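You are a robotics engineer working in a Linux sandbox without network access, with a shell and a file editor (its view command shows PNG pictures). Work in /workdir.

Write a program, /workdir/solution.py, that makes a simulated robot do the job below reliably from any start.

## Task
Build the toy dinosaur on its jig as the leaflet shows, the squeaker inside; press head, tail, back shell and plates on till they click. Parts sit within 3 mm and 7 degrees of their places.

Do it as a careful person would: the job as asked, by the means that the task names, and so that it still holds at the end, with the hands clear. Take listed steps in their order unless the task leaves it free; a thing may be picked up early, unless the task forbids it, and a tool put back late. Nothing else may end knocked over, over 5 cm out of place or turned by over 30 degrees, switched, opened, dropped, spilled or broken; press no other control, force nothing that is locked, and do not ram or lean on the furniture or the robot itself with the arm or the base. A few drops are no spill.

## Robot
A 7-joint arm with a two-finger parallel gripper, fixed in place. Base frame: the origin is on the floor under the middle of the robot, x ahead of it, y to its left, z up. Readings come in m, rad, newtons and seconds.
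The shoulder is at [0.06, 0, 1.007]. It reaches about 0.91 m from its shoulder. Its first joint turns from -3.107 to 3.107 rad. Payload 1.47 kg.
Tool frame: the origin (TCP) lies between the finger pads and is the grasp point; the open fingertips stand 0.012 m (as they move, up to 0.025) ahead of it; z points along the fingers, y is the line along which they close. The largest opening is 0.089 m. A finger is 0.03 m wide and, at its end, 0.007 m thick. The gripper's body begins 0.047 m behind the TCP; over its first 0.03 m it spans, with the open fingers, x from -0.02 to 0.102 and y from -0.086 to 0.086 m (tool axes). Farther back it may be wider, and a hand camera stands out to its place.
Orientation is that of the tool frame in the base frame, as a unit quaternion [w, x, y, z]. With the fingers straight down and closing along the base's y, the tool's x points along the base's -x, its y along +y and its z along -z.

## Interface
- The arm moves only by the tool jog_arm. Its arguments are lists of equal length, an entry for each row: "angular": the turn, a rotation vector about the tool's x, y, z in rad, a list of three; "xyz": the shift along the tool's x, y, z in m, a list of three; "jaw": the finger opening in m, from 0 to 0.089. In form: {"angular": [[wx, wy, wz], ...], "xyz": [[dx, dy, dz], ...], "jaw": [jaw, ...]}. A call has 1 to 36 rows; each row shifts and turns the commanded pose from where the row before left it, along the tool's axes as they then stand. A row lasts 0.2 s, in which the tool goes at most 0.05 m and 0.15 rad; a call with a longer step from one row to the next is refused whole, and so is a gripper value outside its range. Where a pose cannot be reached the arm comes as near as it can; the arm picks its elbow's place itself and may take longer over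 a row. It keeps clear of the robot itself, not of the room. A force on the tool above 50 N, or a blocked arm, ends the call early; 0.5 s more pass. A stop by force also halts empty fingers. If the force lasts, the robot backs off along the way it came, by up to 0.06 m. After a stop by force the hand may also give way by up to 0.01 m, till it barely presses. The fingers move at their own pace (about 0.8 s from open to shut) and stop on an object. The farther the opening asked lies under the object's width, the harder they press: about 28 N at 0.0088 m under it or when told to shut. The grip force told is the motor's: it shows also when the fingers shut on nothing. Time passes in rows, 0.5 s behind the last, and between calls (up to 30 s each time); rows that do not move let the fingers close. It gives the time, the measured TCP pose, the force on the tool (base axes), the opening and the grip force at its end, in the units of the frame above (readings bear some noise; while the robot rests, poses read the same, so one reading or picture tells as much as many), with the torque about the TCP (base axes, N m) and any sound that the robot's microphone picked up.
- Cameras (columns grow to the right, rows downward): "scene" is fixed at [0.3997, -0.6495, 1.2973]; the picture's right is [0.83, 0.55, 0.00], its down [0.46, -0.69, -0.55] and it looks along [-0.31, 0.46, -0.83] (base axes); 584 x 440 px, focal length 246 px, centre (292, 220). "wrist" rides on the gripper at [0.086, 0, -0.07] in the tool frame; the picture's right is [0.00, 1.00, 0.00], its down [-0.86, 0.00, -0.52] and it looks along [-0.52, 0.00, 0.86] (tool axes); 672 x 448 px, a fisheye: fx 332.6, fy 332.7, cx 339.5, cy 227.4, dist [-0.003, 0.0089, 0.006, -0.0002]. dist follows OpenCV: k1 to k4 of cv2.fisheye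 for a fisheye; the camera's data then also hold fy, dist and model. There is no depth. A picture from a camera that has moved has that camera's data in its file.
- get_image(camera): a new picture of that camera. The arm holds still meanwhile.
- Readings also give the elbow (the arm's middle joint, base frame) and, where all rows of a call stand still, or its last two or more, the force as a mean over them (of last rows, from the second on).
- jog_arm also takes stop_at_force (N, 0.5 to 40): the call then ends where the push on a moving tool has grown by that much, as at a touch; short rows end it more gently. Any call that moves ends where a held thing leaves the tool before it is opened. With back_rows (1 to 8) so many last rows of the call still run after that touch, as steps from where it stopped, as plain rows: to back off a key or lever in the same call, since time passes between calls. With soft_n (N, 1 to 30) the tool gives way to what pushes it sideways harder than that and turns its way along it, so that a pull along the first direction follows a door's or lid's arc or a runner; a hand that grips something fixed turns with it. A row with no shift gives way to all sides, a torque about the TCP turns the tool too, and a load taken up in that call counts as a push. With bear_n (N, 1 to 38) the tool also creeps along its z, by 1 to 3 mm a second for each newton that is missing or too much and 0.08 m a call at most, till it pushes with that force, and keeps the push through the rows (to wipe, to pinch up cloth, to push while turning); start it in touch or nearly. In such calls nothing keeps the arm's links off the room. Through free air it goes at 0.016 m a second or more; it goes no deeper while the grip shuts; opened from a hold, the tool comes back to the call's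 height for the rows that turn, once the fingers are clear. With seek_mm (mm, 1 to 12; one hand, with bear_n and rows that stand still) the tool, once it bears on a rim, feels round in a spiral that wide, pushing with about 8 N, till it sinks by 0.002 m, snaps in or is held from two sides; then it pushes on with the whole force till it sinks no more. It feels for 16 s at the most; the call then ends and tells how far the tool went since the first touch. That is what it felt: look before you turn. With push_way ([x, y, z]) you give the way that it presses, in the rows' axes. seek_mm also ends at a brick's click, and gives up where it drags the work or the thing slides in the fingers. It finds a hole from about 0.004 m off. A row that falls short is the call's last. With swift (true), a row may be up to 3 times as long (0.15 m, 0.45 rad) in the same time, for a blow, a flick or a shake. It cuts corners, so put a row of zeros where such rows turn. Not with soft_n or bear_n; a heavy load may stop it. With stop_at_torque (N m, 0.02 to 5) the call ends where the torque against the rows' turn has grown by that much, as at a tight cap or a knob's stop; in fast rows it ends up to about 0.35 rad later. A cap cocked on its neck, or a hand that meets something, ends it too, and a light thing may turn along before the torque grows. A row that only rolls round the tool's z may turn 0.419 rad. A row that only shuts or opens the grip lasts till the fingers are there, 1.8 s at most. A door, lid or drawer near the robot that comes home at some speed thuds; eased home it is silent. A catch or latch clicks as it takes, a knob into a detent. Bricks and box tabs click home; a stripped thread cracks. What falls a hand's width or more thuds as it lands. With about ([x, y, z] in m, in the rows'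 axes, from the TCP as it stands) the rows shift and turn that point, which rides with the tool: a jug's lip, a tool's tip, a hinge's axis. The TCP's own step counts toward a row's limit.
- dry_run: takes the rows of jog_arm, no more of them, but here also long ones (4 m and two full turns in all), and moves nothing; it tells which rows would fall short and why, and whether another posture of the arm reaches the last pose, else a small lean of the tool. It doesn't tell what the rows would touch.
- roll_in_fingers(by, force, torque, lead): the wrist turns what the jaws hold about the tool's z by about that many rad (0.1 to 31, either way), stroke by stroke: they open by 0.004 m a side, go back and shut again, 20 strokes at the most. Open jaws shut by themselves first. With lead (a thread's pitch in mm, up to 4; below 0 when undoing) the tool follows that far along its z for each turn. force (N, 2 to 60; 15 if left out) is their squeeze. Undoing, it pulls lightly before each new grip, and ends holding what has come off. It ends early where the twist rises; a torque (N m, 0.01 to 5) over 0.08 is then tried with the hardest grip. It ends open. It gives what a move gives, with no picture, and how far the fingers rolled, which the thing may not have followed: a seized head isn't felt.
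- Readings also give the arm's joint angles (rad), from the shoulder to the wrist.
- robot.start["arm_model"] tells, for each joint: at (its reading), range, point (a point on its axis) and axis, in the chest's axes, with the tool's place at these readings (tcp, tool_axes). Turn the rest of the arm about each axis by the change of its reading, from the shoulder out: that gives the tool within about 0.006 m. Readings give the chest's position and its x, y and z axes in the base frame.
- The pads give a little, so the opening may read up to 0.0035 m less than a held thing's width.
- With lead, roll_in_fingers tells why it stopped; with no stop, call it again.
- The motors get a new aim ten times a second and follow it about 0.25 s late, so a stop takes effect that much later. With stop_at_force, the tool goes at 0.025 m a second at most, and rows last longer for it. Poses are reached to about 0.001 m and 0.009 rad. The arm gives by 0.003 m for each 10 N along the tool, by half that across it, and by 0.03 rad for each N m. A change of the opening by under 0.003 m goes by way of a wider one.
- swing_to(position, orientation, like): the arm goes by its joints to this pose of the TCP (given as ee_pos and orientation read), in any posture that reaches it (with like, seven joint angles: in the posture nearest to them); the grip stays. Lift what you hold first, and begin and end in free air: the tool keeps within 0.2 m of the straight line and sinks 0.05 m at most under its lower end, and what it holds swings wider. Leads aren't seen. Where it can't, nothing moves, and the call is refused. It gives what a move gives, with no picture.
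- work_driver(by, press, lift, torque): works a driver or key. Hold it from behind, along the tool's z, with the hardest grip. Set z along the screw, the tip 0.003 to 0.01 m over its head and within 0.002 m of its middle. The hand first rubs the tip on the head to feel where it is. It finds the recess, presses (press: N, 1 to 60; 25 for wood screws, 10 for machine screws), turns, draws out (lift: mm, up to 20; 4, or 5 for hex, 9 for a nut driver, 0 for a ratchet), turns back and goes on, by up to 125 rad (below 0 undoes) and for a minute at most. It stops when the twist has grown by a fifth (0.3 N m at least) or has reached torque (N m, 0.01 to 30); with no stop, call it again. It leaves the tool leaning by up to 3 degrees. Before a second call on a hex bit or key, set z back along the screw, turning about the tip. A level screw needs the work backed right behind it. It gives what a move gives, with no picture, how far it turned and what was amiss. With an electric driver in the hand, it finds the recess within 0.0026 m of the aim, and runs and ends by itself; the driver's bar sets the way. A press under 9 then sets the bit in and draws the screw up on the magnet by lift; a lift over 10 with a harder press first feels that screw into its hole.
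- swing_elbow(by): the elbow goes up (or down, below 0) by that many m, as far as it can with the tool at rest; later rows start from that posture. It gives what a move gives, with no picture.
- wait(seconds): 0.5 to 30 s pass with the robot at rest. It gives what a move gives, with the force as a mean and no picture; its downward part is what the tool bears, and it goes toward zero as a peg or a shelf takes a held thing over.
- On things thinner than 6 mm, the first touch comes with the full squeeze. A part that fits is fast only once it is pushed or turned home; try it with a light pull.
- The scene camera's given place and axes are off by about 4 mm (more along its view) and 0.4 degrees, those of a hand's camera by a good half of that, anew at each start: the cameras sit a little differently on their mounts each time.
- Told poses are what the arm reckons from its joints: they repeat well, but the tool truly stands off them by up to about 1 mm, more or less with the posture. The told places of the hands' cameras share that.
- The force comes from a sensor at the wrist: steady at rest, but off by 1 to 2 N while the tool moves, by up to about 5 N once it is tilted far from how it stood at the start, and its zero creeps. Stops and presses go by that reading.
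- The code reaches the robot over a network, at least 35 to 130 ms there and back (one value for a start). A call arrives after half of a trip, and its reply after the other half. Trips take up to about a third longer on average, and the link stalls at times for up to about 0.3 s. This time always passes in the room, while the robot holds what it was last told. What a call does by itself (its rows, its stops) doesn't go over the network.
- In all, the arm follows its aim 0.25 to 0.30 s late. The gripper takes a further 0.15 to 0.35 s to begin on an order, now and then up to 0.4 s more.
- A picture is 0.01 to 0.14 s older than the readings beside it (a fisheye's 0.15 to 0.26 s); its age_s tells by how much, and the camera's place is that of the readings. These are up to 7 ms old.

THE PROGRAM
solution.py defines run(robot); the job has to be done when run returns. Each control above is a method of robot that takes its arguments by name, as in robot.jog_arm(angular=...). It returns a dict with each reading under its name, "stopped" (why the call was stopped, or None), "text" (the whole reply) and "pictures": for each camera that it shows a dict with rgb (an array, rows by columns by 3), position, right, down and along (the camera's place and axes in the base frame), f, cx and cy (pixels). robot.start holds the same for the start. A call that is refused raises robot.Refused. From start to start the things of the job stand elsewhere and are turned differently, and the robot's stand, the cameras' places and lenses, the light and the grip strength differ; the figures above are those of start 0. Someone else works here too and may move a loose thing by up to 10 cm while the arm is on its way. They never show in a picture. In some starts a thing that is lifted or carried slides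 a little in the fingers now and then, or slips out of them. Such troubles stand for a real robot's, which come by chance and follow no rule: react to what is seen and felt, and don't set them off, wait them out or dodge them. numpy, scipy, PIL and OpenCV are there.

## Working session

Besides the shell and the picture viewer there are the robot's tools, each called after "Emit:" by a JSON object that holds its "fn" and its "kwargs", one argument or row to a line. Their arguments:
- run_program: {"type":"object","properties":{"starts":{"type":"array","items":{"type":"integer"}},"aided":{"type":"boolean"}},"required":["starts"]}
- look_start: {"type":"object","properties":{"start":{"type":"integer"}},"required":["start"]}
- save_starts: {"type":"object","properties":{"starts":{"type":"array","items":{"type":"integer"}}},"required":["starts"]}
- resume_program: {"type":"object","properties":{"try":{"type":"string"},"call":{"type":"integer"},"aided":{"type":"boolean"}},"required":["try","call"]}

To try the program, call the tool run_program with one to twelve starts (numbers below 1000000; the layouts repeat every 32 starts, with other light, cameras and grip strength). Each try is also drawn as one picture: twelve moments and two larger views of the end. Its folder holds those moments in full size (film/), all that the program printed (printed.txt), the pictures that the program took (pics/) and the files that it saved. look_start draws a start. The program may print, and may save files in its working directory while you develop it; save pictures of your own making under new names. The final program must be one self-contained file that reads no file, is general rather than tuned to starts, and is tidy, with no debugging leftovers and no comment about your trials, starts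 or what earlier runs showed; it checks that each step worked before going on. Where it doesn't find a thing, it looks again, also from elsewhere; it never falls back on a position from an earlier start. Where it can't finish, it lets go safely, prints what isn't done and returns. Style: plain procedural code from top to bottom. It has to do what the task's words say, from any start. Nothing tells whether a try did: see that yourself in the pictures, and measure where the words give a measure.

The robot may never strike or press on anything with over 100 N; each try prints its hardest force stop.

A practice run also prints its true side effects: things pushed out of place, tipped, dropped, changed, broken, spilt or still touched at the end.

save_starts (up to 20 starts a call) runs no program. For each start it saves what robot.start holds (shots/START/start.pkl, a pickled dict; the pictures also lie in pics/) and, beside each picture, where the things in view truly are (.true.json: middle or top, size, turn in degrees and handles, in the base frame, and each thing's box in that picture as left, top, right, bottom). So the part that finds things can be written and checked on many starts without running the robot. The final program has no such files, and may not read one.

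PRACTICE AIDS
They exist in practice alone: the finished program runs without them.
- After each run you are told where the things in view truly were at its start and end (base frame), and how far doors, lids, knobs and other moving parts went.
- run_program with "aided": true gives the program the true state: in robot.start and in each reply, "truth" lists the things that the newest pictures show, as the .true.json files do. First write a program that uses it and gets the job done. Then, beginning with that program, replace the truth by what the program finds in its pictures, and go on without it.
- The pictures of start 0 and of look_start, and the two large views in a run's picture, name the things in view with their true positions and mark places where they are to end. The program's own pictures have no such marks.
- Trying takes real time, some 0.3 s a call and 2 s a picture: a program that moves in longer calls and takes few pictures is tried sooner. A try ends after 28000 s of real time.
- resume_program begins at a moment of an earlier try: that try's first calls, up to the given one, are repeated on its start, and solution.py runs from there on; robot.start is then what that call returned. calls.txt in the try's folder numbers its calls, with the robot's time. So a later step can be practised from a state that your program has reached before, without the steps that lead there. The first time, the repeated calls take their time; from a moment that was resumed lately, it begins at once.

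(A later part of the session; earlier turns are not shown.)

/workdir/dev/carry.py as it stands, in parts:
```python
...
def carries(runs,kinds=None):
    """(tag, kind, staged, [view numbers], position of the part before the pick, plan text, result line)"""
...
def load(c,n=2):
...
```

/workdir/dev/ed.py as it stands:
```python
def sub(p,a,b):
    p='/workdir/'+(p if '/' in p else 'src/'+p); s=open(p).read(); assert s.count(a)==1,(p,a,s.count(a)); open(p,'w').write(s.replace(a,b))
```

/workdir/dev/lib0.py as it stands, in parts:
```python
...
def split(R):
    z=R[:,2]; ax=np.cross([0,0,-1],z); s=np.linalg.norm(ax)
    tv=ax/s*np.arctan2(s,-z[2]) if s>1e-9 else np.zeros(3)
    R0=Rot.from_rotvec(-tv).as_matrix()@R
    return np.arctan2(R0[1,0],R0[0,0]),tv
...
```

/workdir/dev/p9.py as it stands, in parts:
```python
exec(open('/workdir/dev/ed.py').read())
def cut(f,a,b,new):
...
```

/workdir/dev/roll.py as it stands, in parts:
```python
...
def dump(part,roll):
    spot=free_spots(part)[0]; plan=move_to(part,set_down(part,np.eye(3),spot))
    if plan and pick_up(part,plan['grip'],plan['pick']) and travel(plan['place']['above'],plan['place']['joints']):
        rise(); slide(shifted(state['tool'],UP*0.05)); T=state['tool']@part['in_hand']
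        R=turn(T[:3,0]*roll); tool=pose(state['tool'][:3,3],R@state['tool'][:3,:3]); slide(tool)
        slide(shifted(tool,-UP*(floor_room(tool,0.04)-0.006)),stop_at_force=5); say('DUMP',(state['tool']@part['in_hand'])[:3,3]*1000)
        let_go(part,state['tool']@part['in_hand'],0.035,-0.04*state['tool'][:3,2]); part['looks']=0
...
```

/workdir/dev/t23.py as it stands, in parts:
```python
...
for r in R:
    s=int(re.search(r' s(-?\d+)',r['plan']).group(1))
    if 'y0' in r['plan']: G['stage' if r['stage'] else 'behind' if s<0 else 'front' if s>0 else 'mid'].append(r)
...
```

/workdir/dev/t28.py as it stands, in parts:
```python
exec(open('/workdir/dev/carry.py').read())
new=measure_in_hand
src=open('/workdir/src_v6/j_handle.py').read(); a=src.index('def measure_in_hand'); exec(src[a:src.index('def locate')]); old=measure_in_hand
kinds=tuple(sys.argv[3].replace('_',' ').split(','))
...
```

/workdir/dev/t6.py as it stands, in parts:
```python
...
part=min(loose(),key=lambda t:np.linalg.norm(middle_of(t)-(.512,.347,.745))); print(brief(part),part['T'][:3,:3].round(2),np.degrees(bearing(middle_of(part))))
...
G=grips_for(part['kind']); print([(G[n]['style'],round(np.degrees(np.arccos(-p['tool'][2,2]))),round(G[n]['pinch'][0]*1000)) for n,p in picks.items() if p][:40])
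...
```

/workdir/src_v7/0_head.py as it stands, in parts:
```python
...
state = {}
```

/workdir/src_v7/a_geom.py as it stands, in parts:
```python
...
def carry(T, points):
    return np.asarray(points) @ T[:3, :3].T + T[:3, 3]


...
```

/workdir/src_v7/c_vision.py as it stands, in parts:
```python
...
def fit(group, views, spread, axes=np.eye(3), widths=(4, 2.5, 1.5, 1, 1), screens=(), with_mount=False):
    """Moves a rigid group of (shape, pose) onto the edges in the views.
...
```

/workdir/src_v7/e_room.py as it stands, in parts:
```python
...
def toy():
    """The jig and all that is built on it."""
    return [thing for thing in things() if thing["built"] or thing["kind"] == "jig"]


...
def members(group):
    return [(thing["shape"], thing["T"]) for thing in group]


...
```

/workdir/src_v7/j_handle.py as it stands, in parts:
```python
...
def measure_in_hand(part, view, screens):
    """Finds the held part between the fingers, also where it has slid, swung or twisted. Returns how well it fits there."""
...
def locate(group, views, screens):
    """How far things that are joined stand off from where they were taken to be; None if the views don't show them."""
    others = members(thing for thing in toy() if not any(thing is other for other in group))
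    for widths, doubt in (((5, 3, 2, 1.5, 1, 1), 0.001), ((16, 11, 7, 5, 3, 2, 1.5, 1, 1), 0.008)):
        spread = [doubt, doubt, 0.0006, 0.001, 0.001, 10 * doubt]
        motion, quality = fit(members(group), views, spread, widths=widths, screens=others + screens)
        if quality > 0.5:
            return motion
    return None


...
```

```bash
cd /workdir && cat > dev/t29.py <<'E'
exec(open('/workdir/dev/carry.py').read())
C=[c for c in carries(sys.argv[2].split(',')) if not c['stage']]; tags=sorted({c['tag'] for c in C}); R=[]
for c in C:
    if tags.index(c['tag'])%2!=int(sys.argv[1]): continue
    try: part,b,V=load(c)
    except ValueError: continue
    qs=[]
    for v in V:
        state.update(v['state']); measure_in_hand(part,v,members(b)); scr=[(part['shape'],state['tool']@part['in_hand'])]
        others=members(t for t in toy() if not any(t is o for o in b))
        qs.append(fit(members(b),[v],[.001,.001,.0006,.001,.001,.01],widths=(5,3,2,1.5,1,1),screens=others+scr)[1])
        qs.append(fit(members(b[:1]),[v],[.001,.001,.0006,.001,.001,.01],widths=(5,3,2,1.5,1,1),screens=others+scr+members(b[1:]))[1])
    R.append((c['tag'],c['kind'],len(b),int(re.search(r' s(-?\d+)',c['plan']).group(1)),c['views'],qs))
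pickle.dump(R,open(f'/tmp/r29_{sys.argv[1]}.pkl','wb'))
E
export OMP_NUM_THREADS=1; (timeout 570 python3 dev/t29.py 0 034,038,040,041 > /tmp/o0 2>&1 & timeout 570 python3 dev/t29.py 1 034,038,040,041 > /tmp/o1 2>&1; wait); cat /tmp/o0 /tmp/o1; python3 - <<'E'
import pickle,numpy as np,collections
R=pickle.load(open('/tmp/r29_0.pkl','rb'))+pickle.load(open('/tmp/r29_1.pkl','rb')); G=collections.defaultdict(list)
for t,k,n,s,v,q in R:
    if len(q)==4: G[(k.split()[-1],n if 'plate' in k else 0,np.sign(s) if 'plate' in k and n>1 else 0)].append(q)
for g in sorted(G): print(g,len(G[g]),'min',np.min(G[g],0).round(2),'med',np.median(G[g],0).round(2))
for r in R:
    if min(r[5][::2])<0.55: print(r[:5],np.round(r[5],2))
E
```

```text
('back', 0, 0) 37 min [0.58 0.   0.57 0.  ] med [0.78 0.79 0.75 0.68]
('belly', 0, 0) 36 min [0.52 0.65 0.54 0.65] med [0.64 0.74 0.7  0.77]
('head', 0, 0) 37 min [0.63 0.58 0.59 0.65] med [0.82 0.83 0.8  0.81]
('leg', 0, 0) 146 min [0.58 0.57 0.52 0.54] med [0.74 0.76 0.73 0.73]
('plate', 1, 0) 35 min [0.51 0.51 0.66 0.66] med [0.84 0.84 0.83 0.83]
('plate', 2, np.int64(-1)) 17 min [0.75 0.82 0.71 0.79] med [0.84 0.87 0.84 0.86]
('plate', 2, np.int64(1)) 20 min [0.57 0.74 0.52 0.57] med [0.69 0.79 0.62 0.72]
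('plate', 3, np.int64(-1)) 10 min [0.71 0.77 0.67 0.75] med [0.8  0.86 0.79 0.81]
('plate', 3, np.int64(1)) 26 min [0.6  0.77 0.52 0.72] med [0.69 0.82 0.63 0.84]
('plate', 4, np.int64(-1)) 13 min [0.66 0.8  0.56 0.7 ] med [0.79 0.87 0.67 0.78]
('plate', 4, np.int64(1)) 22 min [0.57 0.74 0.52 0.78] med [0.69 0.85 0.62 0.86]
('plate', 5, np.int64(-1)) 14 min [0.57 0.77 0.54 0.72] med [0.72 0.85 0.7  0.83]
('plate', 5, np.int64(1)) 22 min [0.55 0.74 0.46 0.52] med [0.66 0.87 0.59 0.84]
('squeaker', 0, 0) 36 min [0.77 0.77 0.78 0.78] med [0.84 0.84 0.84 0.84]
('tail', 0, 0) 37 min [0.61 0.6  0.56 0.64] med [0.77 0.83 0.73 0.83]
('034_start321', 'belly', 5, 12, [43, 44]) [0.54 0.72 0.55 0.69]
('034_start327', 'large plate', 3, 6, [103, 104]) [0.63 0.81 0.54 0.86]
('034_start327', 'medium plate', 4, 6, [110, 111]) [0.57 0.74 0.52 0.83]
('038_start434', 'leg', 3, -3, [26, 27]) [0.61 0.62 0.52 0.55]
('038_start434', 'small plate', 5, 8, [135, 136]) [0.66 0.87 0.54 0.81]
('038_start436', 'small plate', 5, -8, [136, 137]) [0.57 0.8  0.54 0.72]
('040_start440', 'small plate', 5, 12, [116, 117]) [0.55 0.86 0.48 0.52]
('040_start442', 'small plate', 1, 12, [82, 83]) [0.51 0.51 0.76 0.76]
('040_start446', 'belly', 5, 0, [49, 50]) [0.52 0.65 0.54 0.72]
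('040_start446', 'leg', 4, -12, [166, 167]) [0.6  0.62 0.54 0.57]
('034_start338', 'medium plate', 2, 6, [103, 104]) [0.57 0.75 0.52 0.57]
('040_start437', 'medium plate', 2, 6, [90, 91]) [0.67 0.78 0.55 0.72]
('040_start437', 'large plate', 3, 6, [97, 98]) [0.62 0.79 0.52 0.77]
('041_start437', 'large plate', 3, 8, [94, 95]) [0.66 0.8  0.54 0.76]
('041_start437', 'small plate', 5, 10, [113, 114]) [0.56 0.74 0.46 0.6 ]
('041_start446', 'small plate', 5, 10, [144, 145]) [0.62 0.87 0.5  0.79]
```

```bash
cd /workdir && cat > /tmp/e5.py <<'E'
exec(open('/workdir/dev/ed.py').read())
sub('j_handle.py','''    others = members(thing for thing in toy() if not any(thing is other for other in group))
    for widths, doubt in (((5, 3, 2, 1.5, 1, 1), 0.001), ((16, 11, 7, 5, 3, 2, 1.5, 1, 1), 0.008)):
        spread = [doubt, doubt, 0.0006, 0.001, 0.001, 10 * doubt]
        motion, quality = fit(members(group), views, spread, widths=widths, screens=others + screens)
        if quality > 0.5:
            return motion
''','''    near, far = (5, 3, 2, 1.5, 1, 1), (16, 11, 7, 5, 3, 2, 1.5, 1, 1)
    for used, widths, doubt, least in ((group, near, 0.001, 0.5), (group, far, 0.008, 0.5), (group[:1], near, 0.001, 0.43)):
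        others = members(thing for thing in toy() if not any(thing is other for other in used))
        spread = [doubt, doubt, 0.0006, 0.001, 0.001, 10 * doubt]
        motion, quality = fit(members(used), views, spread, widths=widths, screens=others + screens)
        if quality > least:
            return motion
''')
E
python3 /tmp/e5.py; ./mk.sh dev/trace.py; cat src/h_parts.py | sed -n 150,264p
```

```text
2355 solution.py
        return quality, motion @ T

    kind, shape, sway = guess["kind"], guess["shape"], 0.005 / guess["shape"]["radius"]
    anyhow = np.array([0.003, 0.003, 0.004, sway, sway, sway])
    flat, free = attempt(guess["T"], [0.003, 0.003, 0.0002, 1e-4, 1e-4, sway]), attempt(guess["T"], anyhow)
    for _ in range(2 if max(flat[0], free[0]) < 0.6 else 0):
        free = max(free, attempt(free[1], 2 * anyhow, (12, 9, 7, 5, 4, 3, 2, 1.5, 1, 1)), key=lambda match: match[0])
    quality, T = free if free[0] > flat[0] + 0.05 or 0.1 < lean(guess["T"]) < 1.5 else flat
    T = settled(shape, T) if kind in PLATES else T
    patch = patch_round(views, shape["colour"], carry(T, shape["middle"]), 2 * shape["radius"] + 0.02, max(0.0006, shape["radius"] / 60))
    return new_thing(kind, T, (quality + overlap(shape, T, patch, 0)[0]) * (0.5 if rests(dict(guess, T=T)) else 0.3))


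def in_sight(point, view):
    """Whether a view shows a point, with neither the hand, the leaflet nor the toy in the way."""
    return (sample(view["open"], pixels(view, point[None]))[0] > 0.99
            and not screened(point, camera_of(view)[:3, 3], things("leaflet") + toy()))


def recognise(kinds, views, spot, closely):
    """The part at a spot. Seen closely, it is fitted to its edges and told from its look-alikes."""
    screens, found, fitted = members(things("board", "tray") + toy()), [], []
    for odd in (False, True):
        new = guesses(kinds, views, spot, closely, odd)
        found = sorted(found + new, key=quality_of, reverse=True)
        if closely and found[0]["quality"] > 0.35:
            fitted += [fit_part(guess, views, screens) for guess in new[:6] if guess["quality"] > found[0]["quality"] - 0.15 - 0.1 * odd]
        if max(map(quality_of, fitted or found)) > 0.7:
            break
    likeness = {thing["kind"]: thing["quality"] for thing in found[::-1]}
    if not fitted:
        return dict(found[0], likeness=likeness)
    best = max(fitted, key=quality_of)
    best["sure"] = (best["quality"] > 0.6 and sum(in_sight(middle_of(best), view) for view in views) > 1
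                    and all(other["quality"] < best["quality"] - 0.04 for other in fitted if other["kind"] != best["kind"]))
    if best["kind"] in ROUND or best["kind"] in MARKS and lean(best["T"]) < 1:
        T, vote = right_way_round(best["kind"], best["T"], views)
        best = dict(best if T is best["T"] else fit_part(dict(best, T=T), views, screens), sure=best["sure"] and vote > 0.4)
    return dict(best, likeness=likeness, fitted=True)


def wanted(kinds):
    """How many places for these kinds of part are still empty."""
    return sum(place["part"] is None and place["kind"] in kinds for place in state["places"])


def colour_heat(views, colour, grid):
    """How strongly the views agree on a colour at each point of two stacked grids; the upper one needs them all."""
    layers, shown = seen_from_above(views, [view["maps"][colour] for view in views], grid)
    low, high = np.split(layers.sum(0) / np.maximum(shown.sum(0), min(len(views), 2)), 2)
    return cv2.GaussianBlur(np.vstack([low, (2 * high - 1).clip(0)]), (0, 0), 4 if colour == "cream" else 1)


def find_parts(views, middle, reach, closely, sought=None):
    """Brings what is known of the loose parts round a point up to date with these views. Returns the parts seen.

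    On the jig and on the toy, only the sought kind of part is looked for.
    """
    grid = np.vstack([map_points(0.003, 2 * int(reach / 0.003), middle[:2])] * 2)
    spots, seen = grid.reshape(-1, 3), []
    low, high = np.split(spots, 2)
    low[:, 2], high[:, 2] = floor_under(low) + 0.012, cv2.dilate(height_map(built()), np.ones((3, 3)))[map_cells(high)] + 0.01
    region = on_table(grid, 0.01) & (np.linalg.norm(grid[..., :2] - middle[:2], axis=2) < reach) & (grid[..., 2] > state["table_height"])
    at_toy = over_jig(grid) | (np.arange(len(grid)) >= len(grid) // 2)[:, None]
    for colour, kinds in sorted(PARTS_BY_COLOUR.items()):
        old, needed, new = loose(*kinds), [kind for kind in kinds if wanted([kind])], []
        left = [without(view, things(but=old), colour) for view in views]
        heat = colour_heat(left, colour, grid) * (region & (~at_toy | (sought in needed)))
        for _ in range(16 if needed else 0):
            spot = spots[heat.argmax()]
            if heat.max() < (0.2 if colour in ("red", "black") else 0.3):
                break
            showing = [view for view in left if sample(view["open"], pixels(view, spot[None]))[0] > 0.99] or left
            nearest = sorted(showing, key=lambda view: np.linalg.norm(camera_of(view)[:3, 3] - spot))[:4]
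            part = recognise([sought] if at_toy.flat[heat.argmax()] else needed, nearest, spot, closely)
            heat[np.linalg.norm(grid - spot, axis=2) < (0.05 if colour == "cream" else 0.014)] = 0
            least = 0.3 if not closely else 0.55 if over_jig(middle_of(part)) else 0.45
            if part["quality"] > least and on_table(middle_of(part), 0):
                new.append(part)
                left = [without(view, [part], colour) for view in left]
                heat[cKDTree(skin_of(part)[:, :2]).query(grid[..., :2], distance_upper_bound=0.012)[0] < 1] = 0
        for thing in old:
            place = middle_of(thing)
            same = [part for part in new if np.linalg.norm(place - middle_of(part)) < 0.5 * thing["shape"]["radius"] + 0.005]
            searched = np.linalg.norm((place - middle)[:2]) < reach - 0.01 and (thing["kind"] == sought or not over_jig(place))
            if same or searched and (sum(in_sight(place, view) for view in views) > 1 or closely and over_jig(place)):
                state["things"] = things(but=[thing])
            for part in same:
                part.update({key: thing[key] for key in ("looks", "history", "failures")})
        if closely and sum(thing["sure"] for thing in loose(*kinds) + new) >= wanted(kinds):
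            new = [part for part in new if part["sure"] or part["quality"] > 0.6]
        state["things"] += new
        seen += new
    return seen


def inspect(point, kind, reach=0.07):
    """Looks for a kind of part at a place from close by, from more sides while the nearest one of its colour is in doubt."""
    set_jaw(WIDE_OPEN)
    views, part, colour = [], None, state["shapes"][kind]["colour"]
    for count in range(4):
        lying = part is not None and part["kind"] in ROUND and lean(part["T"]) >= 1
        ends = np.arctan2(*part["T"][1::-1, 2]) + np.pi * count if lying else None
        view = look_at(point, () if lying else views, distance=0.13 + reach, azimuth=ends)
        views += [view] if view else []
        if count and views:
            seen = [thing for thing in find_parts(views, point, reach, True, kind) if thing["shape"]["colour"] == colour]
            part = min(seen, key=lambda thing: np.linalg.norm(middle_of(thing) - point), default=None)
            if part is None and count > 1 or part and part["sure"]:
                break
            point = point if part is None else middle_of(part)
    if part:
        part["looks"] += 1
    state.update(last_seen=part, last_views=views)
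    return part
```

Emit:
{"fn": "run_program", "kwargs": {
  "starts": [448,449,450,451,452,453,454,455,456,457,458,459]
}}

```text
start 448: the program ran to its end; ended at 955 s after 634 calls; force stops 0; side effects: none; picture: runs/042_start448/film.png
truly, at the start (base frame, m): figure jig middle [0.41, -0.195, 0.75], turned -90.0 degrees; cream belly shell middle [0.378, 0.177, 0.763], turned -81.0 degrees; dinosaur leg middle [0.54, -0.151, 0.754], turned 140.0 degrees; dinosaur leg middle [0.293, -0.297, 0.754], turned -76.0 degrees; dinosaur leg middle [0.583, -0.644, 0.754], turned -153.0 degrees; dinosaur leg middle [0.254, -0.251, 0.754], turned 8.0 degrees; black squeaker middle [0.442, -0.589, 0.752], turned 140.0 degrees; dinosaur head middle [0.291, -0.127, 0.755], turned -153.0 degrees; dinosaur tail middle [0.254, 0.135, 0.755], turned 116.0 degrees; teal back shell middle [0.46, 0.187, 0.765], turned -87.0 degrees; small red back plate middle [0.493, -0.255, 0.754], turned -90.0 degrees; medium red back plate middle [0.492, -0.303, 0.758], turned -144.0 degrees; large red back plate middle [0.468, -0.455, 0.769], turned -90.0 degrees; medium red back plate middle [0.619, -0.431, 0.758], turned -116.0 degrees; small red back plate middle [0.565, -0.57, 0.754], turned -137.0 degrees; tray of dinosaur shells middle [0.426, 0.119, 0.747], turned -84.0 degrees
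truly, at the end (base frame, m): figure jig middle [0.41, -0.195, 0.75], turned -90.0 degrees; cream belly shell middle [0.41, -0.196, 0.791], turned -89.0 degrees; dinosaur leg middle [0.394, -0.161, 0.768], turned -55.0 degrees; dinosaur leg middle [0.391, -0.229, 0.768], turned -93.0 degrees; dinosaur head middle [0.409, -0.123, 0.809], turned -89.0 degrees; dinosaur tail middle [0.411, -0.271, 0.809], turned -89.0 degrees; teal back shell middle [0.41, -0.195, 0.824], turned 91.0 degrees; small red back plate middle [0.409, -0.151, 0.847], turned 91.0 degrees; medium red back plate middle [0.41, -0.172, 0.853], turned 91.0 degrees; large red back plate middle [0.41, -0.195, 0.856], turned -89.0 degrees; medium red back plate middle [0.41, -0.218, 0.853], turned -89.0 degrees; small red back plate middle [0.41, -0.239, 0.847], turned -91.0 degrees; dinosaur leaflet middle [0.69, -0.146, 0.873], turned -93.0 degrees; white parts board middle [0.41, -0.455, 0.749], turned -90.0 degrees
The dinosaur is built.

start 449: the program ran to its end; ended at 1067 s after 676 calls; force stops 0; side effects: none; picture: runs/042_start449/film.png
truly, at the start (base frame, m): figure jig middle [0.534, 0.187, 0.75], turned -45.0 degrees; cream belly shell middle [0.263, 0.519, 0.763], turned -177.0 degrees; dinosaur leg middle [0.63, 0.322, 0.754], turned 19.0 degrees; dinosaur leg middle [0.758, 0.219, 0.754], turned 110.0 degrees; dinosaur leg middle [0.472, 0.118, 0.754], turned 139.0 degrees; dinosaur leg middle [0.785, 0.064, 0.757], turned -125.0 degrees; black squeaker middle [0.48, 0.023, 0.752], turned 19.0 degrees; dinosaur head middle [0.359, 0.44, 0.759], turned -18.0 degrees; dinosaur tail middle [0.452, 0.33, 0.759], turned -88.0 degrees; teal back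 shell middle [0.284, 0.234, 0.761], turned 105.0 degrees; small red back plate middle [0.658, 0.127, 0.754], turned -113.0 degrees; medium red back plate middle [0.626, 0.379, 0.758], turned -176.0 degrees; medium red back plate middle [0.761, -0.134, 0.745], turned 45.0 degrees; small red back plate middle [0.885, -0.057, 0.754], turned 46.0 degrees
truly, at the end (base frame, m): figure jig middle [0.534, 0.187, 0.75], turned -45.0 degrees; dinosaur head middle [0.482, 0.238, 0.809], turned -45.0 degrees; dinosaur tail middle [0.586, 0.134, 0.809], turned -45.0 degrees; teal back shell middle [0.533, 0.187, 0.824], turned 135.0 degrees; small red back plate middle [0.564, 0.156, 0.847], turned 137.0 degrees; medium red back plate middle [0.55, 0.171, 0.853], turned 135.0 degrees; large red back plate middle [0.533, 0.187, 0.856], turned -45.0 degrees; medium red back plate middle [0.517, 0.204, 0.853], turned 136.0 degrees; small red back plate middle [0.502, 0.218, 0.847], turned -44.0 degrees; tray of dinosaur shells middle [0.355, 0.388, 0.747], turned -46.0 degrees
The dinosaur is built.

start 450: the program ran to its end; ended at 867 s after 613 calls; force stops 0; side effects: none; picture: runs/042_start450/film.png
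truly, at the start (base frame, m): figure jig middle [0.46, -0.045, 0.75], turned -90.0 degrees; cream belly shell middle [0.437, 0.279, 0.763], turned 161.0 degrees; dinosaur leg middle [0.547, 0.022, 0.754], turned -151.0 degrees; dinosaur leg middle [0.352, -0.128, 0.754], turned -90.0 degrees; dinosaur leg middle [0.63, -0.508, 0.754], turned -161.0 degrees; dinosaur leg middle [0.557, -0.282, 0.757], turned 141.0 degrees; black squeaker middle [0.63, -0.23, 0.752], turned 173.0 degrees; dinosaur head middle [0.333, -0.017, 0.755], turned 65.0 degrees; dinosaur tail middle [0.623, 0.354, 0.755], turned -37.0 degrees; teal back shell middle [0.31, 0.127, 0.761], turned -54.0 degrees; small red back plate middle [0.429, -0.236, 0.76], turned -177.0 degrees; medium red back plate middle [0.572, -0.091, 0.758], turned 145.0 degrees; large red back plate middle [0.518, -0.305, 0.769], turned -90.0 degrees; medium red back plate middle [0.542, -0.376, 0.764], turned -54.0 degrees; small red back plate middle [0.561, -0.521, 0.754], turned -35.0 degrees; white parts board middle [0.46, -0.305, 0.749], turned -90.0 degrees
truly, at the end (base frame, m): figure jig middle [0.46, -0.045, 0.75], turned -90.0 degrees; dinosaur leg middle [0.479, -0.079, 0.768], turned -174.0 degrees; dinosaur leg middle [0.441, -0.079, 0.768], turned -176.0 degrees; dinosaur head middle [0.461, 0.027, 0.809], turned -91.0 degrees; dinosaur tail middle [0.459, -0.12, 0.809], turned -91.0 degrees; teal back shell middle [0.46, -0.045, 0.824], turned 89.0 degrees; small red back plate middle [0.461, -0.001, 0.847], turned 89.0 degrees; medium red back plate middle [0.46, -0.068, 0.853], turned 89.0 degrees; large red back plate middle [0.46, -0.045, 0.856], turned -91.0 degrees; medium red back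 plate middle [0.46, -0.022, 0.853], turned -91.0 degrees; small red back plate middle [0.459, -0.089, 0.847], turned 90.0 degrees; dinosaur leaflet middle [0.774, -0.036, 0.873], turned -92.0 degrees; white parts board middle [0.46, -0.305, 0.749], turned -90.0 degrees
The dinosaur is built.

start 451: the program ran to its end; ended at 1303 s after 855 calls; force stops 0; side effects: none; picture: runs/042_start451/film.png
truly, at the start (base frame, m): figure jig middle [0.363, 0.291, 0.75], turned 133.0 degrees; cream belly shell middle [0.055, 0.568, 0.763], turned -108.0 degrees; dinosaur leg middle [0.528, 0.099, 0.76], turned -33.0 degrees; dinosaur leg middle [0.56, 0.353, 0.754], turned -42.0 degrees; dinosaur leg middle [0.387, 0.39, 0.754], turned 125.0 degrees; dinosaur leg middle [0.469, 0.341, 0.754], turned -69.0 degrees; black squeaker middle [0.746, 0.005, 0.752], turned -165.0 degrees; dinosaur head middle [0.455, 0.509, 0.755], turned 98.0 degrees; dinosaur tail middle [0.365, 0.565, 0.755], turned -94.0 degrees; teal back shell middle [0.272, 0.663, 0.761], turned 115.0 degrees; small red back plate middle [0.496, 0.309, 0.754], turned -148.0 degrees; medium red back plate middle [0.639, 0.374, 0.758], turned -109.0 degrees; large red back plate middle [0.617, 0.186, 0.769], turned -45.0 degrees; medium red back plate middle [0.776, 0.095, 0.758], turned 177.0 degrees; small red back plate middle [0.582, -0.043, 0.747], turned -110.0 degrees; tray of dinosaur shells middle [0.148, 0.543, 0.747], turned -63.0 degrees
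truly, at the end (base frame, m): figure jig middle [0.363, 0.291, 0.75], turned 133.0 degrees; cream belly shell middle [0.363, 0.29, 0.791], turned 133.0 degrees; dinosaur leg middle [0.354, 0.328, 0.768], turned -99.0 degrees; dinosaur head middle [0.412, 0.237, 0.81], turned 132.0 degrees; dinosaur tail middle [0.312, 0.345, 0.809], turned 134.0 degrees; teal back shell middle [0.363, 0.29, 0.824], turned 133.0 degrees; small red back plate middle [0.333, 0.322, 0.847], turned -48.0 degrees; medium red back plate middle [0.348, 0.307, 0.853], turned 133.0 degrees; large red back plate middle [0.363, 0.29, 0.856], turned 133.0 degrees; medium red back plate middle [0.379, 0.273, 0.853], turned -47.0 degrees; small red back plate middle [0.464, 0.22, 0.745], turned 137.0 degrees; white parts board middle [0.578, 0.143, 0.749], turned -46.0 degrees
The medium plate has slipped out of the fingers.
The small plate has slipped out of the fingers.
The small plate has slipped out of the fingers.
The small plate has slipped out of the fingers.
Not done, not in place: small plate

start 452: the program ran to its end; ended at 972 s after 687 calls; force stops 0; side effects: none; picture: runs/042_start452/film.png
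truly, at the start (base frame, m): figure jig middle [0.389, -0.254, 0.75], turned -178.0 degrees; cream belly shell middle [0.339, 0.047, 0.763], turned -100.0 degrees; dinosaur leg middle [0.573, -0.17, 0.754], turned 138.0 degrees; dinosaur leg middle [0.381, -0.347, 0.754], turned -139.0 degrees; dinosaur leg middle [0.359, -0.617, 0.754], turned 142.0 degrees; dinosaur leg middle [0.556, -0.499, 0.757], turned -52.0 degrees; black squeaker middle [0.425, -0.46, 0.758], turned -89.0 degrees; dinosaur head middle [0.476, -0.023, 0.759], turned 60.0 degrees; dinosaur tail middle [0.583, -0.034, 0.755], turned -89.0 degrees; teal back shell middle [0.484, 0.109, 0.765], turned -107.0 degrees; small red back plate middle [0.579, -0.226, 0.754], turned -67.0 degrees; medium red back plate middle [0.636, -0.414, 0.758], turned -163.0 degrees; large red back plate middle [0.518, -0.505, 0.769], turned -90.0 degrees; medium red back plate middle [0.456, -0.5, 0.764], turned 32.0 degrees; small red back plate middle [0.638, -0.626, 0.754], turned 153.0 degrees; tray of dinosaur shells middle [0.428, 0.057, 0.747], turned -104.0 degrees
truly, at the end (base frame, m): figure jig middle [0.389, -0.254, 0.75], turned -178.0 degrees; cream belly shell middle [0.389, -0.254, 0.791], turned -178.0 degrees; dinosaur head middle [0.462, -0.252, 0.809], turned -178.0 degrees; dinosaur tail middle [0.314, -0.256, 0.809], turned -179.0 degrees; teal back shell middle [0.39, -0.254, 0.824], turned -178.0 degrees; small red back plate middle [0.346, -0.255, 0.847], turned 1.0 degrees; medium red back plate middle [0.413, -0.253, 0.853], turned -179.0 degrees; large red back plate middle [0.39, -0.254, 0.856], turned -179.0 degrees; medium red back plate middle [0.367, -0.255, 0.853],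 turned -178.0 degrees; small red back plate middle [0.434, -0.253, 0.847], turned 3.0 degrees; white parts board middle [0.46, -0.505, 0.749], turned -90.0 degrees
The back has slipped out of the fingers.
The small plate has slipped out of the fingers.
The dinosaur is built.

start 453: the program ran to its end; ended at 1078 s after 754 calls; force stops 0; side effects: none; picture: runs/042_start453/film.png
truly, at the start (base frame, m): figure jig middle [0.428, 0.293, 0.75], turned -45.0 degrees; cream belly shell middle [0.174, 0.387, 0.763], turned -106.0 degrees; dinosaur leg middle [0.707, 0.219, 0.754], turned 106.0 degrees; dinosaur leg middle [0.652, 0.271, 0.754], turned 137.0 degrees; dinosaur leg middle [0.491, 0.369, 0.754], turned 95.0 degrees; dinosaur leg middle [0.552, 0.331, 0.754], turned 31.0 degrees; black squeaker middle [0.67, 0.192, 0.755], turned 36.0 degrees; dinosaur head middle [0.35, 0.161, 0.755], turned 156.0 degrees; dinosaur tail middle [0.269, 0.236, 0.755], turned 99.0 degrees; teal back shell middle [0.177, 0.568, 0.765], turned -43.0 degrees; small red back plate middle [0.524, 0.213, 0.754], turned -119.0 degrees; medium red back plate middle [0.58, 0.267, 0.758], turned 107.0 degrees; large red back plate middle [0.653, 0.151, 0.769], turned -45.0 degrees; medium red back plate middle [0.713, -0.021, 0.758], turned 138.0 degrees; small red back plate middle [0.88, 0.093, 0.754], turned -80.0 degrees; white parts board middle [0.612, 0.11, 0.749], turned -45.0 degrees
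truly, at the end (base frame, m): figure jig middle [0.428, 0.293, 0.75], turned -45.0 degrees; cream belly shell middle [0.428, 0.294, 0.791], turned -45.0 degrees; dinosaur head middle [0.376, 0.345, 0.809], turned -44.0 degrees; dinosaur tail middle [0.481, 0.241, 0.809], turned -45.0 degrees; teal back shell middle [0.427, 0.294, 0.824], turned 135.0 degrees; small red back plate middle [0.459, 0.263, 0.847], turned 134.0 degrees; medium red back plate middle [0.444, 0.278, 0.853], turned -46.0 degrees; large red back plate middle [0.427, 0.294, 0.856], turned -45.0 degrees; medium red back plate middle [0.411, 0.31, 0.853], turned 136.0 degrees; small red back plate middle [0.396, 0.325, 0.847], turned -45.0 degrees; white parts board middle [0.618, 0.112, 0.749], turned -44.0 degrees
The dinosaur is built.

start 454: the program ran to its end; ended at 907 s after 622 calls; force stops 0; side effects: none; picture: runs/042_start454/film.png
truly, at the start (base frame, m): figure jig middle [0.502, -0.045, 0.75], turned -172.0 degrees; cream belly shell middle [0.351, 0.291, 0.762], turned -110.0 degrees; dinosaur leg middle [0.334, -0.46, 0.754], turned 145.0 degrees; dinosaur leg middle [0.587, -0.4, 0.754], turned -59.0 degrees; dinosaur leg middle [0.487, -0.177, 0.754], turned 18.0 degrees; dinosaur leg middle [0.572, -0.346, 0.754], turned -27.0 degrees; black squeaker middle [0.478, -0.306, 0.758], turned -170.0 degrees; dinosaur head middle [0.32, -0.171, 0.755], turned 134.0 degrees; dinosaur tail middle [0.313, 0.135, 0.755], turned -70.0 degrees; teal back shell middle [0.614, 0.231, 0.761], turned 96.0 degrees; small red back plate middle [0.423, -0.203, 0.754], turned 104.0 degrees; medium red back plate middle [0.323, -0.28, 0.758], turned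 -128.0 degrees; large red back plate middle [0.518, -0.355, 0.769], turned -90.0 degrees; medium red back plate middle [0.395, -0.516, 0.758], turned -133.0 degrees; small red back plate middle [0.512, -0.537, 0.754], turned 25.0 degrees; white parts board middle [0.46, -0.355, 0.749], turned -90.0 degrees
truly, at the end (base frame, m): figure jig middle [0.502, -0.045, 0.75], turned -172.0 degrees; cream belly shell middle [0.502, -0.045, 0.791], turned -172.0 degrees; dinosaur leg middle [0.466, -0.031, 0.768], turned -29.0 degrees; dinosaur leg middle [0.534, -0.025, 0.768], turned -22.0 degrees; dinosaur head middle [0.574, -0.035, 0.809], turned -172.0 degrees; dinosaur tail middle [0.428, -0.056, 0.809], turned -172.0 degrees; teal back shell middle [0.503, -0.045, 0.824], turned 8.0 degrees; small red back plate middle [0.459, -0.052, 0.847], turned -172.0 degrees; medium red back plate middle [0.525, -0.042, 0.853], turned 9.0 degrees; large red back plate middle [0.503, -0.045, 0.856], turned 9.0 degrees; medium red back plate middle [0.48, -0.049, 0.853], turned 8.0 degrees; small red back plate middle [0.546, -0.039, 0.847], turned -171.0 degrees; tray of dinosaur shells middle [0.46, 0.195, 0.747], turned -90.0 degrees; dinosaur leaflet middle [0.808, -0.126, 0.873], turned -80.0 degrees
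The squeaker has slipped out of the fingers.
The dinosaur is built.

start 455: the program ran to its end; ended at 850 s after 582 calls; force stops 0; side effects: none; picture: runs/042_start455/film.png
truly, at the start (base frame, m): figure jig middle [0.46, -0.195, 0.75], turned -90.0 degrees; cream belly shell middle [0.347, -0.027, 0.762], turned -173.0 degrees; dinosaur leg middle [0.577, -0.316, 0.754], turned -105.0 degrees; dinosaur leg middle [0.606, -0.548, 0.754], turned 104.0 degrees; dinosaur leg middle [0.346, -0.288, 0.754], turned 96.0 degrees; dinosaur leg middle [0.45, -0.588, 0.754], turned 59.0 degrees; black squeaker middle [0.343, -0.134, 0.752], turned -158.0 degrees; dinosaur head middle [0.311, 0.075, 0.755], turned -82.0 degrees; dinosaur tail middle [0.653, 0.287, 0.755], turned 122.0 degrees; teal back shell middle [0.497, 0.021, 0.766], turned -177.0 degrees; small red back plate middle [0.562, -0.398, 0.754], turned -90.0 degrees; medium red back plate middle [0.528, -0.324, 0.758], turned 151.0 degrees; large red back plate middle [0.518, -0.455, 0.769], turned -90.0 degrees; medium red back plate middle [0.673, -0.587, 0.758], turned -174.0 degrees; small red back plate middle [0.374, -0.633, 0.754], turned 137.0 degrees; white parts board middle [0.46, -0.455, 0.749], turned -90.0 degrees
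truly, at the end (base frame, m): figure jig middle [0.46, -0.195, 0.75], turned -90.0 degrees; dinosaur head middle [0.459, -0.122, 0.809], turned -89.0 degrees; dinosaur tail middle [0.46, -0.27, 0.809], turned -90.0 degrees; teal back shell middle [0.46, -0.195, 0.824], turned 91.0 degrees; small red back plate middle [0.46, -0.239, 0.847], turned -91.0 degrees; medium red back plate middle [0.46, -0.172, 0.853], turned 91.0 degrees; large red back plate middle [0.46, -0.195, 0.856], turned -89.0 degrees; medium red back plate middle [0.46, -0.218, 0.853], turned -90.0 degrees; small red back plate middle [0.459, -0.151, 0.847], turned 90.0 degrees; dinosaur leaflet middle [0.736, -0.177, 0.873], turned -97.0 degrees; white parts board middle [0.461, -0.455, 0.749], turned -90.0 degrees
The dinosaur is built.

start 456: the program ran to its end; ended at 972 s after 600 calls; force stops 0; side effects: none; picture: runs/042_start456/film.png
truly, at the start (base frame, m): figure jig middle [0.527, 0.307, 0.75], turned -87.0 degrees; cream belly shell middle [0.375, 0.219, 0.759], turned 142.0 degrees; dinosaur leg middle [0.635, -0.015, 0.751], turned -46.0 degrees; dinosaur leg middle [0.879, 0.005, 0.754], turned -51.0 degrees; dinosaur leg middle [0.551, 0.067, 0.751], turned 135.0 degrees; dinosaur leg middle [0.506, 0.101, 0.754], turned 4.0 degrees; black squeaker middle [0.649, -0.061, 0.752], turned -49.0 degrees; dinosaur head middle [0.274, 0.319, 0.755], turned 176.0 degrees; dinosaur tail middle [0.49, 0.551, 0.755], turned 150.0 degrees; teal back shell middle [0.211, 0.575, 0.765], turned 84.0 degrees; small red back plate middle [0.724, 0.267, 0.754], turned 33.0 degrees; medium red back plate middle [0.67, 0.367, 0.758], turned -77.0 degrees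; large red back plate middle [0.723, 0.15, 0.769], turned -45.0 degrees
truly, at the end (base frame, m): figure jig middle [0.527, 0.307, 0.75], turned -87.0 degrees; cream belly shell middle [0.527, 0.308, 0.791], turned -86.0 degrees; dinosaur leg middle [0.51, 0.273, 0.768], turned 24.0 degrees; dinosaur head middle [0.522, 0.38, 0.809], turned -86.0 degrees; dinosaur tail middle [0.532, 0.233, 0.809], turned -86.0 degrees; teal back shell middle [0.527, 0.308, 0.824], turned 94.0 degrees; small red back plate middle [0.524, 0.352, 0.847], turned -88.0 degrees; medium red back plate middle [0.525, 0.331, 0.853], turned -86.0 degrees; large red back plate middle [0.527, 0.308, 0.856], turned -86.0 degrees; medium red back plate middle [0.528, 0.285, 0.853], turned 94.0 degrees; small red back plate middle [0.529, 0.264, 0.847], turned -87.0 degrees
The dinosaur is built.

start 457: the program ran to its end; ended at 905 s after 607 calls; force stops 0; side effects: none; picture: runs/042_start457/film.png
truly, at the start (base frame, m): figure jig middle [0.481, 0.307, 0.75], turned 89.0 degrees; cream belly shell middle [0.092, 0.48, 0.759], turned 136.0 degrees; dinosaur leg middle [0.819, 0.005, 0.754], turned -32.0 degrees; dinosaur leg middle [0.732, 0.094, 0.76], turned -116.0 degrees; dinosaur leg middle [0.808, 0.239, 0.754], turned 77.0 degrees; dinosaur leg middle [0.68, -0.041, 0.754], turned 141.0 degrees; black squeaker middle [0.841, 0.141, 0.752], turned -66.0 degrees; dinosaur head middle [0.165, 0.543, 0.759], turned -43.0 degrees; dinosaur tail middle [0.457, 0.546, 0.755], turned 86.0 degrees; teal back shell middle [0.243, 0.609, 0.765], turned -48.0 degrees; small red back plate middle [0.67, 0.337, 0.754], turned -138.0 degrees; medium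 red back plate middle [0.61, 0.232, 0.764], turned -18.0 degrees; large red back plate middle [0.688, 0.186, 0.769], turned -45.0 degrees; medium red back plate middle [0.657, 0.115, 0.764], turned -121.0 degrees; small red back plate middle [0.699, 0.06, 0.76], turned 71.0 degrees; tray of dinosaur shells middle [0.258, 0.534, 0.747], turned -45.0 degrees
truly, at the end (base frame, m): figure jig middle [0.481, 0.307, 0.75], turned 89.0 degrees; cream belly shell middle [0.481, 0.307, 0.791], turned 89.0 degrees; dinosaur leg middle [0.463, 0.341, 0.768], turned 13.0 degrees; dinosaur leg middle [0.465, 0.273, 0.768], turned -150.0 degrees; dinosaur head middle [0.481, 0.235, 0.809], turned 89.0 degrees; dinosaur tail middle [0.483, 0.382, 0.809], turned 88.0 degrees; teal back shell middle [0.481, 0.307, 0.824], turned -91.0 degrees; small red back plate middle [0.481, 0.263, 0.847], turned -91.0 degrees; medium red back plate middle [0.481, 0.284, 0.853], turned 90.0 degrees; large red back plate middle [0.481, 0.307, 0.856], turned 90.0 degrees; medium red back plate middle [0.482, 0.33, 0.853], turned -92.0 degrees; small red back plate middle [0.482, 0.351, 0.847], turned 91.0 degrees
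The back has slipped out of the fingers.
The dinosaur is built.

start 458: the program ran to its end; ended at 1124 s after 718 calls; force stops 0; side effects: none; picture: runs/042_start458/film.png
truly, at the start (base frame, m): figure jig middle [0.39, 0.246, 0.75], turned -144.0 degrees; cream belly shell middle [0.3, 0.486, 0.763], turned 11.0 degrees; dinosaur leg middle [0.766, 0.353, 0.754], turned 63.0 degrees; dinosaur leg middle [0.417, 0.11, 0.754], turned -176.0 degrees; dinosaur leg middle [0.54, 0.039, 0.757], turned 141.0 degrees; dinosaur leg middle [0.678, 0.205, 0.754], turned 176.0 degrees; black squeaker middle [0.69, 0.046, 0.752], turned -89.0 degrees; dinosaur head middle [0.114, 0.41, 0.755], turned -137.0 degrees; dinosaur tail middle [0.168, 0.353, 0.755], turned -83.0 degrees; teal back shell middle [0.166, 0.601, 0.766], turned 4.0 degrees; small red back plate middle [0.739, 0.207, 0.754], turned -59.0 degrees; medium red back plate middle [0.592, 0.267, 0.758], turned 45.0 degrees; large red back plate middle [0.606, 0.192, 0.769], turned -44.0 degrees; medium red back plate middle [0.87, 0.205, 0.758], turned 78.0 degrees; small red back plate middle [0.658, 0.166, 0.76], turned -133.0 degrees; tray of dinosaur shells middle [0.253, 0.537, 0.747], turned -55.0 degrees
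truly, at the end (base frame, m): figure jig middle [0.39, 0.246, 0.75], turned -144.0 degrees; cream belly shell middle [0.39, 0.246, 0.791], turned -144.0 degrees; dinosaur leg middle [0.409, 0.279, 0.768], turned 136.0 degrees; dinosaur leg middle [0.352, 0.242, 0.768], turned -77.0 degrees; dinosaur head middle [0.449, 0.289, 0.809], turned -144.0 degrees; dinosaur tail middle [0.33, 0.202, 0.809], turned -144.0 degrees; teal back shell middle [0.39, 0.246, 0.824], turned 36.0 degrees; small red back plate middle [0.355, 0.22, 0.847], turned -145.0 degrees; medium red back plate middle [0.372, 0.233, 0.853], turned 36.0 degrees; large red back plate middle [0.39, 0.246, 0.856], turned 36.0 degrees; medium red back plate middle [0.409, 0.26, 0.853], turned -144.0 degrees; small red back plate middle [0.426, 0.272, 0.847], turned -143.0 degrees; white parts board middle [0.566, 0.152, 0.749], turned -45.0 degrees
The leg has slipped out of the fingers.
The dinosaur is built.

start 459: the program ran to its end; ended at 1123 s after 738 calls; force stops 0; side effects: none; picture: runs/042_start459/film.png
truly, at the start (base frame, m): figure jig middle [0.409, 0.225, 0.75], turned 47.0 degrees; cream belly shell middle [0.134, 0.64, 0.762], turned 158.0 degrees; dinosaur leg middle [0.462, 0.111, 0.754], turned -92.0 degrees; dinosaur leg middle [0.549, 0.265, 0.754], turned 63.0 degrees; dinosaur leg middle [0.522, 0.49, 0.754], turned 123.0 degrees; dinosaur leg middle [0.529, 0.421, 0.754], turned 140.0 degrees; black squeaker middle [0.765, 0.006, 0.752], turned 55.0 degrees; dinosaur head middle [0.329, 0.511, 0.759], turned 58.0 degrees; dinosaur tail middle [0.168, 0.413, 0.755], turned -6.0 degrees; teal back shell middle [0.353, 0.652, 0.761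], turned -68.0 degrees; small red back plate middle [0.711, 0.296, 0.754], turned 175.0 degrees; medium red back plate middle [0.656, 0.318, 0.758], turned -106.0 degrees; large red back plate middle [0.688, 0.186, 0.769], turned -45.0 degrees; medium red back plate middle [0.637, 0.141, 0.764], turned 129.0 degrees; small red back plate middle [0.7, 0.126, 0.76], turned 76.0 degrees; white parts board middle [0.647, 0.145, 0.749], turned -45.0 degrees
truly, at the end (base frame, m): figure jig middle [0.409, 0.225, 0.75], turned 47.0 degrees; cream belly shell middle [0.409, 0.224, 0.791], turned 47.0 degrees; dinosaur leg middle [0.374, 0.21, 0.768], turned 56.0 degrees; dinosaur leg middle [0.418, 0.262, 0.768], turned -143.0 degrees; dinosaur head middle [0.359, 0.171, 0.809], turned 47.0 degrees; dinosaur tail middle [0.46, 0.279, 0.809], turned 47.0 degrees; teal back shell middle [0.409, 0.224, 0.824], turned -133.0 degrees; small red back plate middle [0.379, 0.192, 0.847], turned -133.0 degrees; medium red back plate middle [0.393, 0.207, 0.853], turned -133.0 degrees; large red back plate middle [0.409, 0.224, 0.857], turned 47.0 degrees; medium red back plate middle [0.424, 0.241, 0.853], turned -133.0 degrees; small red back plate middle [0.439, 0.256, 0.847], turned -133.0 degrees; white parts board middle [0.647, 0.144, 0.749], turned -45.0 degrees
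The leg has slipped out of the fingers.
The leg has slipped out of the fingers.
The tail has slipped out of the fingers.
The dinosaur is built.
```

```bash
cd /workdir; tail -62 runs/042_start451/trace.txt | cut -c1-190; grep -E "FAILED|BLOCKED|pop|away|NOROUTE|NO VIEW|NONE" runs/042*/trace.txt | grep -v "start451\|travel FAILED" | cut -c6-170
```

```text
941s c630 v120 set_in ok short 2.3 F[-0.3, 0.7, 0.6] 3N:12.8
953s c640 v122 sits medium plate home [-0.2 -0.1 -0.3] 0.3 cs0.96
962s c646 v124 inspect small [582.7 -43.3 747. ] r0.07 -> small plate [581.  -42.9 745.3] q0.84 L77 h71 views 2
962s c646 v124 plan_step small plate c5.7(p1.8 q0.3) y0 s-12 d2 t47/30 m7
979s c654 v125 come_down floor 0.0 miss [-0.2  0.7  1.1]
982s c657 v125 pick_up True gap 9.9/10.0
984s c658 v125 STOPPED stopped in row 1: the held thing left the tool; the commanded pose is now the measured one
988s c661 v125 give_up LOST small plate
1006s c677 v130 inspect small [391.2 258.1 755.1] r0.16 -> None views 3
1021s c689 v134 overview 
1033s c696 v136 inspect small [566.5 -38.5 747. ] r0.07 -> small plate [566.1 -38.9 745. ] q0.79 L90 h161 views 2
1042s c702 v138 sits back home [ 1.1 -0.9  0.9] 0.2 cs0.79
1042s c702 v138 sits small plate home [-0.   0.1 -0.1] -1.0 cs0.96
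1042s c702 v138 sits medium plate home [0.1 0.2 0.2] -0.3 cs0.98
1042s c702 v138 sits large plate home [ 0.4  0.3 -0.2] -0.6 cs0.97
1042s c702 v138 sits medium plate home [ 0.   0.  -0.1] -0.4 cs0.96
1042s c702 v138 plan_step small plate STAGE-slot c15.2(p3.4 q2.2) y2.5 s-12 d2 t60/30 m7
1062s c710 v139 come_down floor -0.1 miss [ 0.3  0.2 -0.5]
1066s c714 v139 pick_up True gap 16.1/15.8
1073s c720 v140 aim hand q0.80 [ 0.2 -0.1 -0.4] [-1.5  0.5 -1.5] goal [ 0.5 -2.4 -0.4]
1078s c724 v141 aim hand q0.77 [ 0.2 -0.  -0.1] [0.4 1.1 0.8] goal [ 0.6 -1.9 -0.4]
1084s c728 v141 set_in ok short 2.2 F[-0.8, 0.8, 0.5] 3N:13.0 5N:0.0 8N:0.2
1096s c738 v143 inspect small [644.8 157.2 762. ] r0.07 -> small plate [645.3 157.5 760.4] q0.74 L0 h136 views 2
1096s c738 v143 plan_step small plate c2.7(p0.5 q0.1) y0 s10 d2 t0/0 m7
1111s c748 v144 pick_up True gap 9.9/10.0
1113s c750 v144 STOPPED the held thing left the tool; the commanded pose is now the measured one
1113s c750 v144 travel FAILED miss 571.4 goal [399.4 249.7 940.3] j [ 0.6 -0.1  0.   2.3  0.   1.  -1.7] at [ 0.3  0.6 -0.   1.6  0.   1.   1. ]
1114s c751 v144 give_up LOST small plate
1131s c764 v148 inspect small [643.1 160.6 755.1] r0.16 -> small plate [645.5 155.7 760.1] q0.73 L6 h135 views 2
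1139s c770 v150 inspect small [645.5 155.7 760.1] r0.07 -> small plate [645.1 155.9 760.5] q0.77 L0 h135 views 2
1148s c776 v152 sits back home [ 1.2 -1.1  0.6] 0.1 cs0.80
1148s c776 v152 sits small plate home [-0.   0.1  0.2] -1.5 cs0.97
1148s c776 v152 sits medium plate home [-0.5  0.3  0.2] -0.7 cs0.98
1148s c776 v152 sits large plate home [0.2 0.5 0.5] -1.1 cs0.96
1148s c776 v152 sits medium plate home [-0.1  0.1  0.3] 0.4 cs0.97
1148s c776 v152 plan_step small plate c2.7(p0.5 q0.1) y0 s10 d2 t0/0 m7
1160s c783 v153 come_down floor 0.0 miss [ 0.3 -0.   0.7]
1164s c786 v153 pick_up True gap 9.9/10.0
1168s c788 v153 STOPPED the held thing left the tool; the commanded pose is now the measured one
1168s c788 v153 travel FAILED miss 201.4 goal [399.4 249.5 940.5] j [ 0.6 -0.1  0.   2.3  0.   1.  -1.7] at [ 0.5  0.1  0.   2.  -0.   1.  -0.7]
1168s c789 v153 give_up LOST small plate
1186s c802 v157 inspect small [492.4 249.6 755.1] r0.16 -> small plate [457.2 230.7 745. ] q0.75 L90 h-44 views 2
1193s c808 v159 inspect small [457.2 230.7 745. ] r0.07 -> small plate [457.5 230.3 745. ] q0.82 L90 h137 views 2
1201s c814 v161 sits back home [ 0.8 -1.1  0.5] 0.0 cs0.88
1201s c814 v161 sits small plate home [-0.5 -0.4  0.1] -1.7 cs0.98
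1201s c814 v161 sits medium plate home [-0.5  0.1  0.9] -0.3 cs0.95
1201s c814 v161 sits large plate home [-0.1  0.3  0.2] -0.5 cs0.92
1201s c814 v161 sits medium plate home [-0.3  0.5  0.7] -0.3 cs0.96
1201s c814 v161 plan_step small plate NONE
1201s c814 v161 plan_drag [  6.9 -12.    0. ] tilt 0 c2.5
1229s c821 v161 stroke_over  3N:6.1 moved 12 F[-0.5, 1.1, 3.2]
1236s c828 v163 inspect small [457.5 230.3 745. ] r0.07 -> small plate [463.7 219.3 745. ] q0.79 L90 h137 views 2
1236s c828 v163 plan_step small plate NONE
1253s c835 v165 inspect small [463.7 219.3 745. ] r0.07 -> small plate [464.1 219.3 745. ] q0.81 L90 h-43 views 2
1253s c835 v165 plan_step small plate NONE
1268s c841 v167 inspect small [464.1 219.3 745. ] r0.07 -> small plate [463.6 219.6 745. ] q0.81 L90 h-43 views 2
1268s c841 v167 plan_step small plate NONE
1282s c847 v169 inspect small [463.6 219.6 745. ] r0.07 -> small plate [463.4 219.5 743.5] q0.84 L90 h-43 views 2
1282s c847 v169 plan_step small plate NONE
1291s c853 v171 inspect small [463.4 219.5 743.5] r0.07 -> small plate [463.7 219.6 745. ] q0.81 L90 h-43 views 2
1291s c853 v171 plan_step small plate NONE
1303s c854 v171 END cpu 227.443502079 MB 372 [('medium plate', 1.5), ('small plate', 8.5)]
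042_start448/trace.txt:425s c277 v57 locate FAILED belly
042_start448/trace.txt:425s c277 v57 deliver FAILED gap 17.9
042_start452/trace.txt:575s c391 v76 deliver FAILED gap 8.3
042_start453/trace.txt:549s c385 v73 sits tail away [-0.4 -0.2 -0. ] -0.2 cs-1.00
042_start453/trace.txt:556s c391 v75 sits tail away [-0.4 -0.2 -0. ] -0.2 cs-1.00
042_start458/trace.txt:1047s c657 v127 hover BLOCKED h17 short 20.2 F[0.3, -0.3, -0.1]
```

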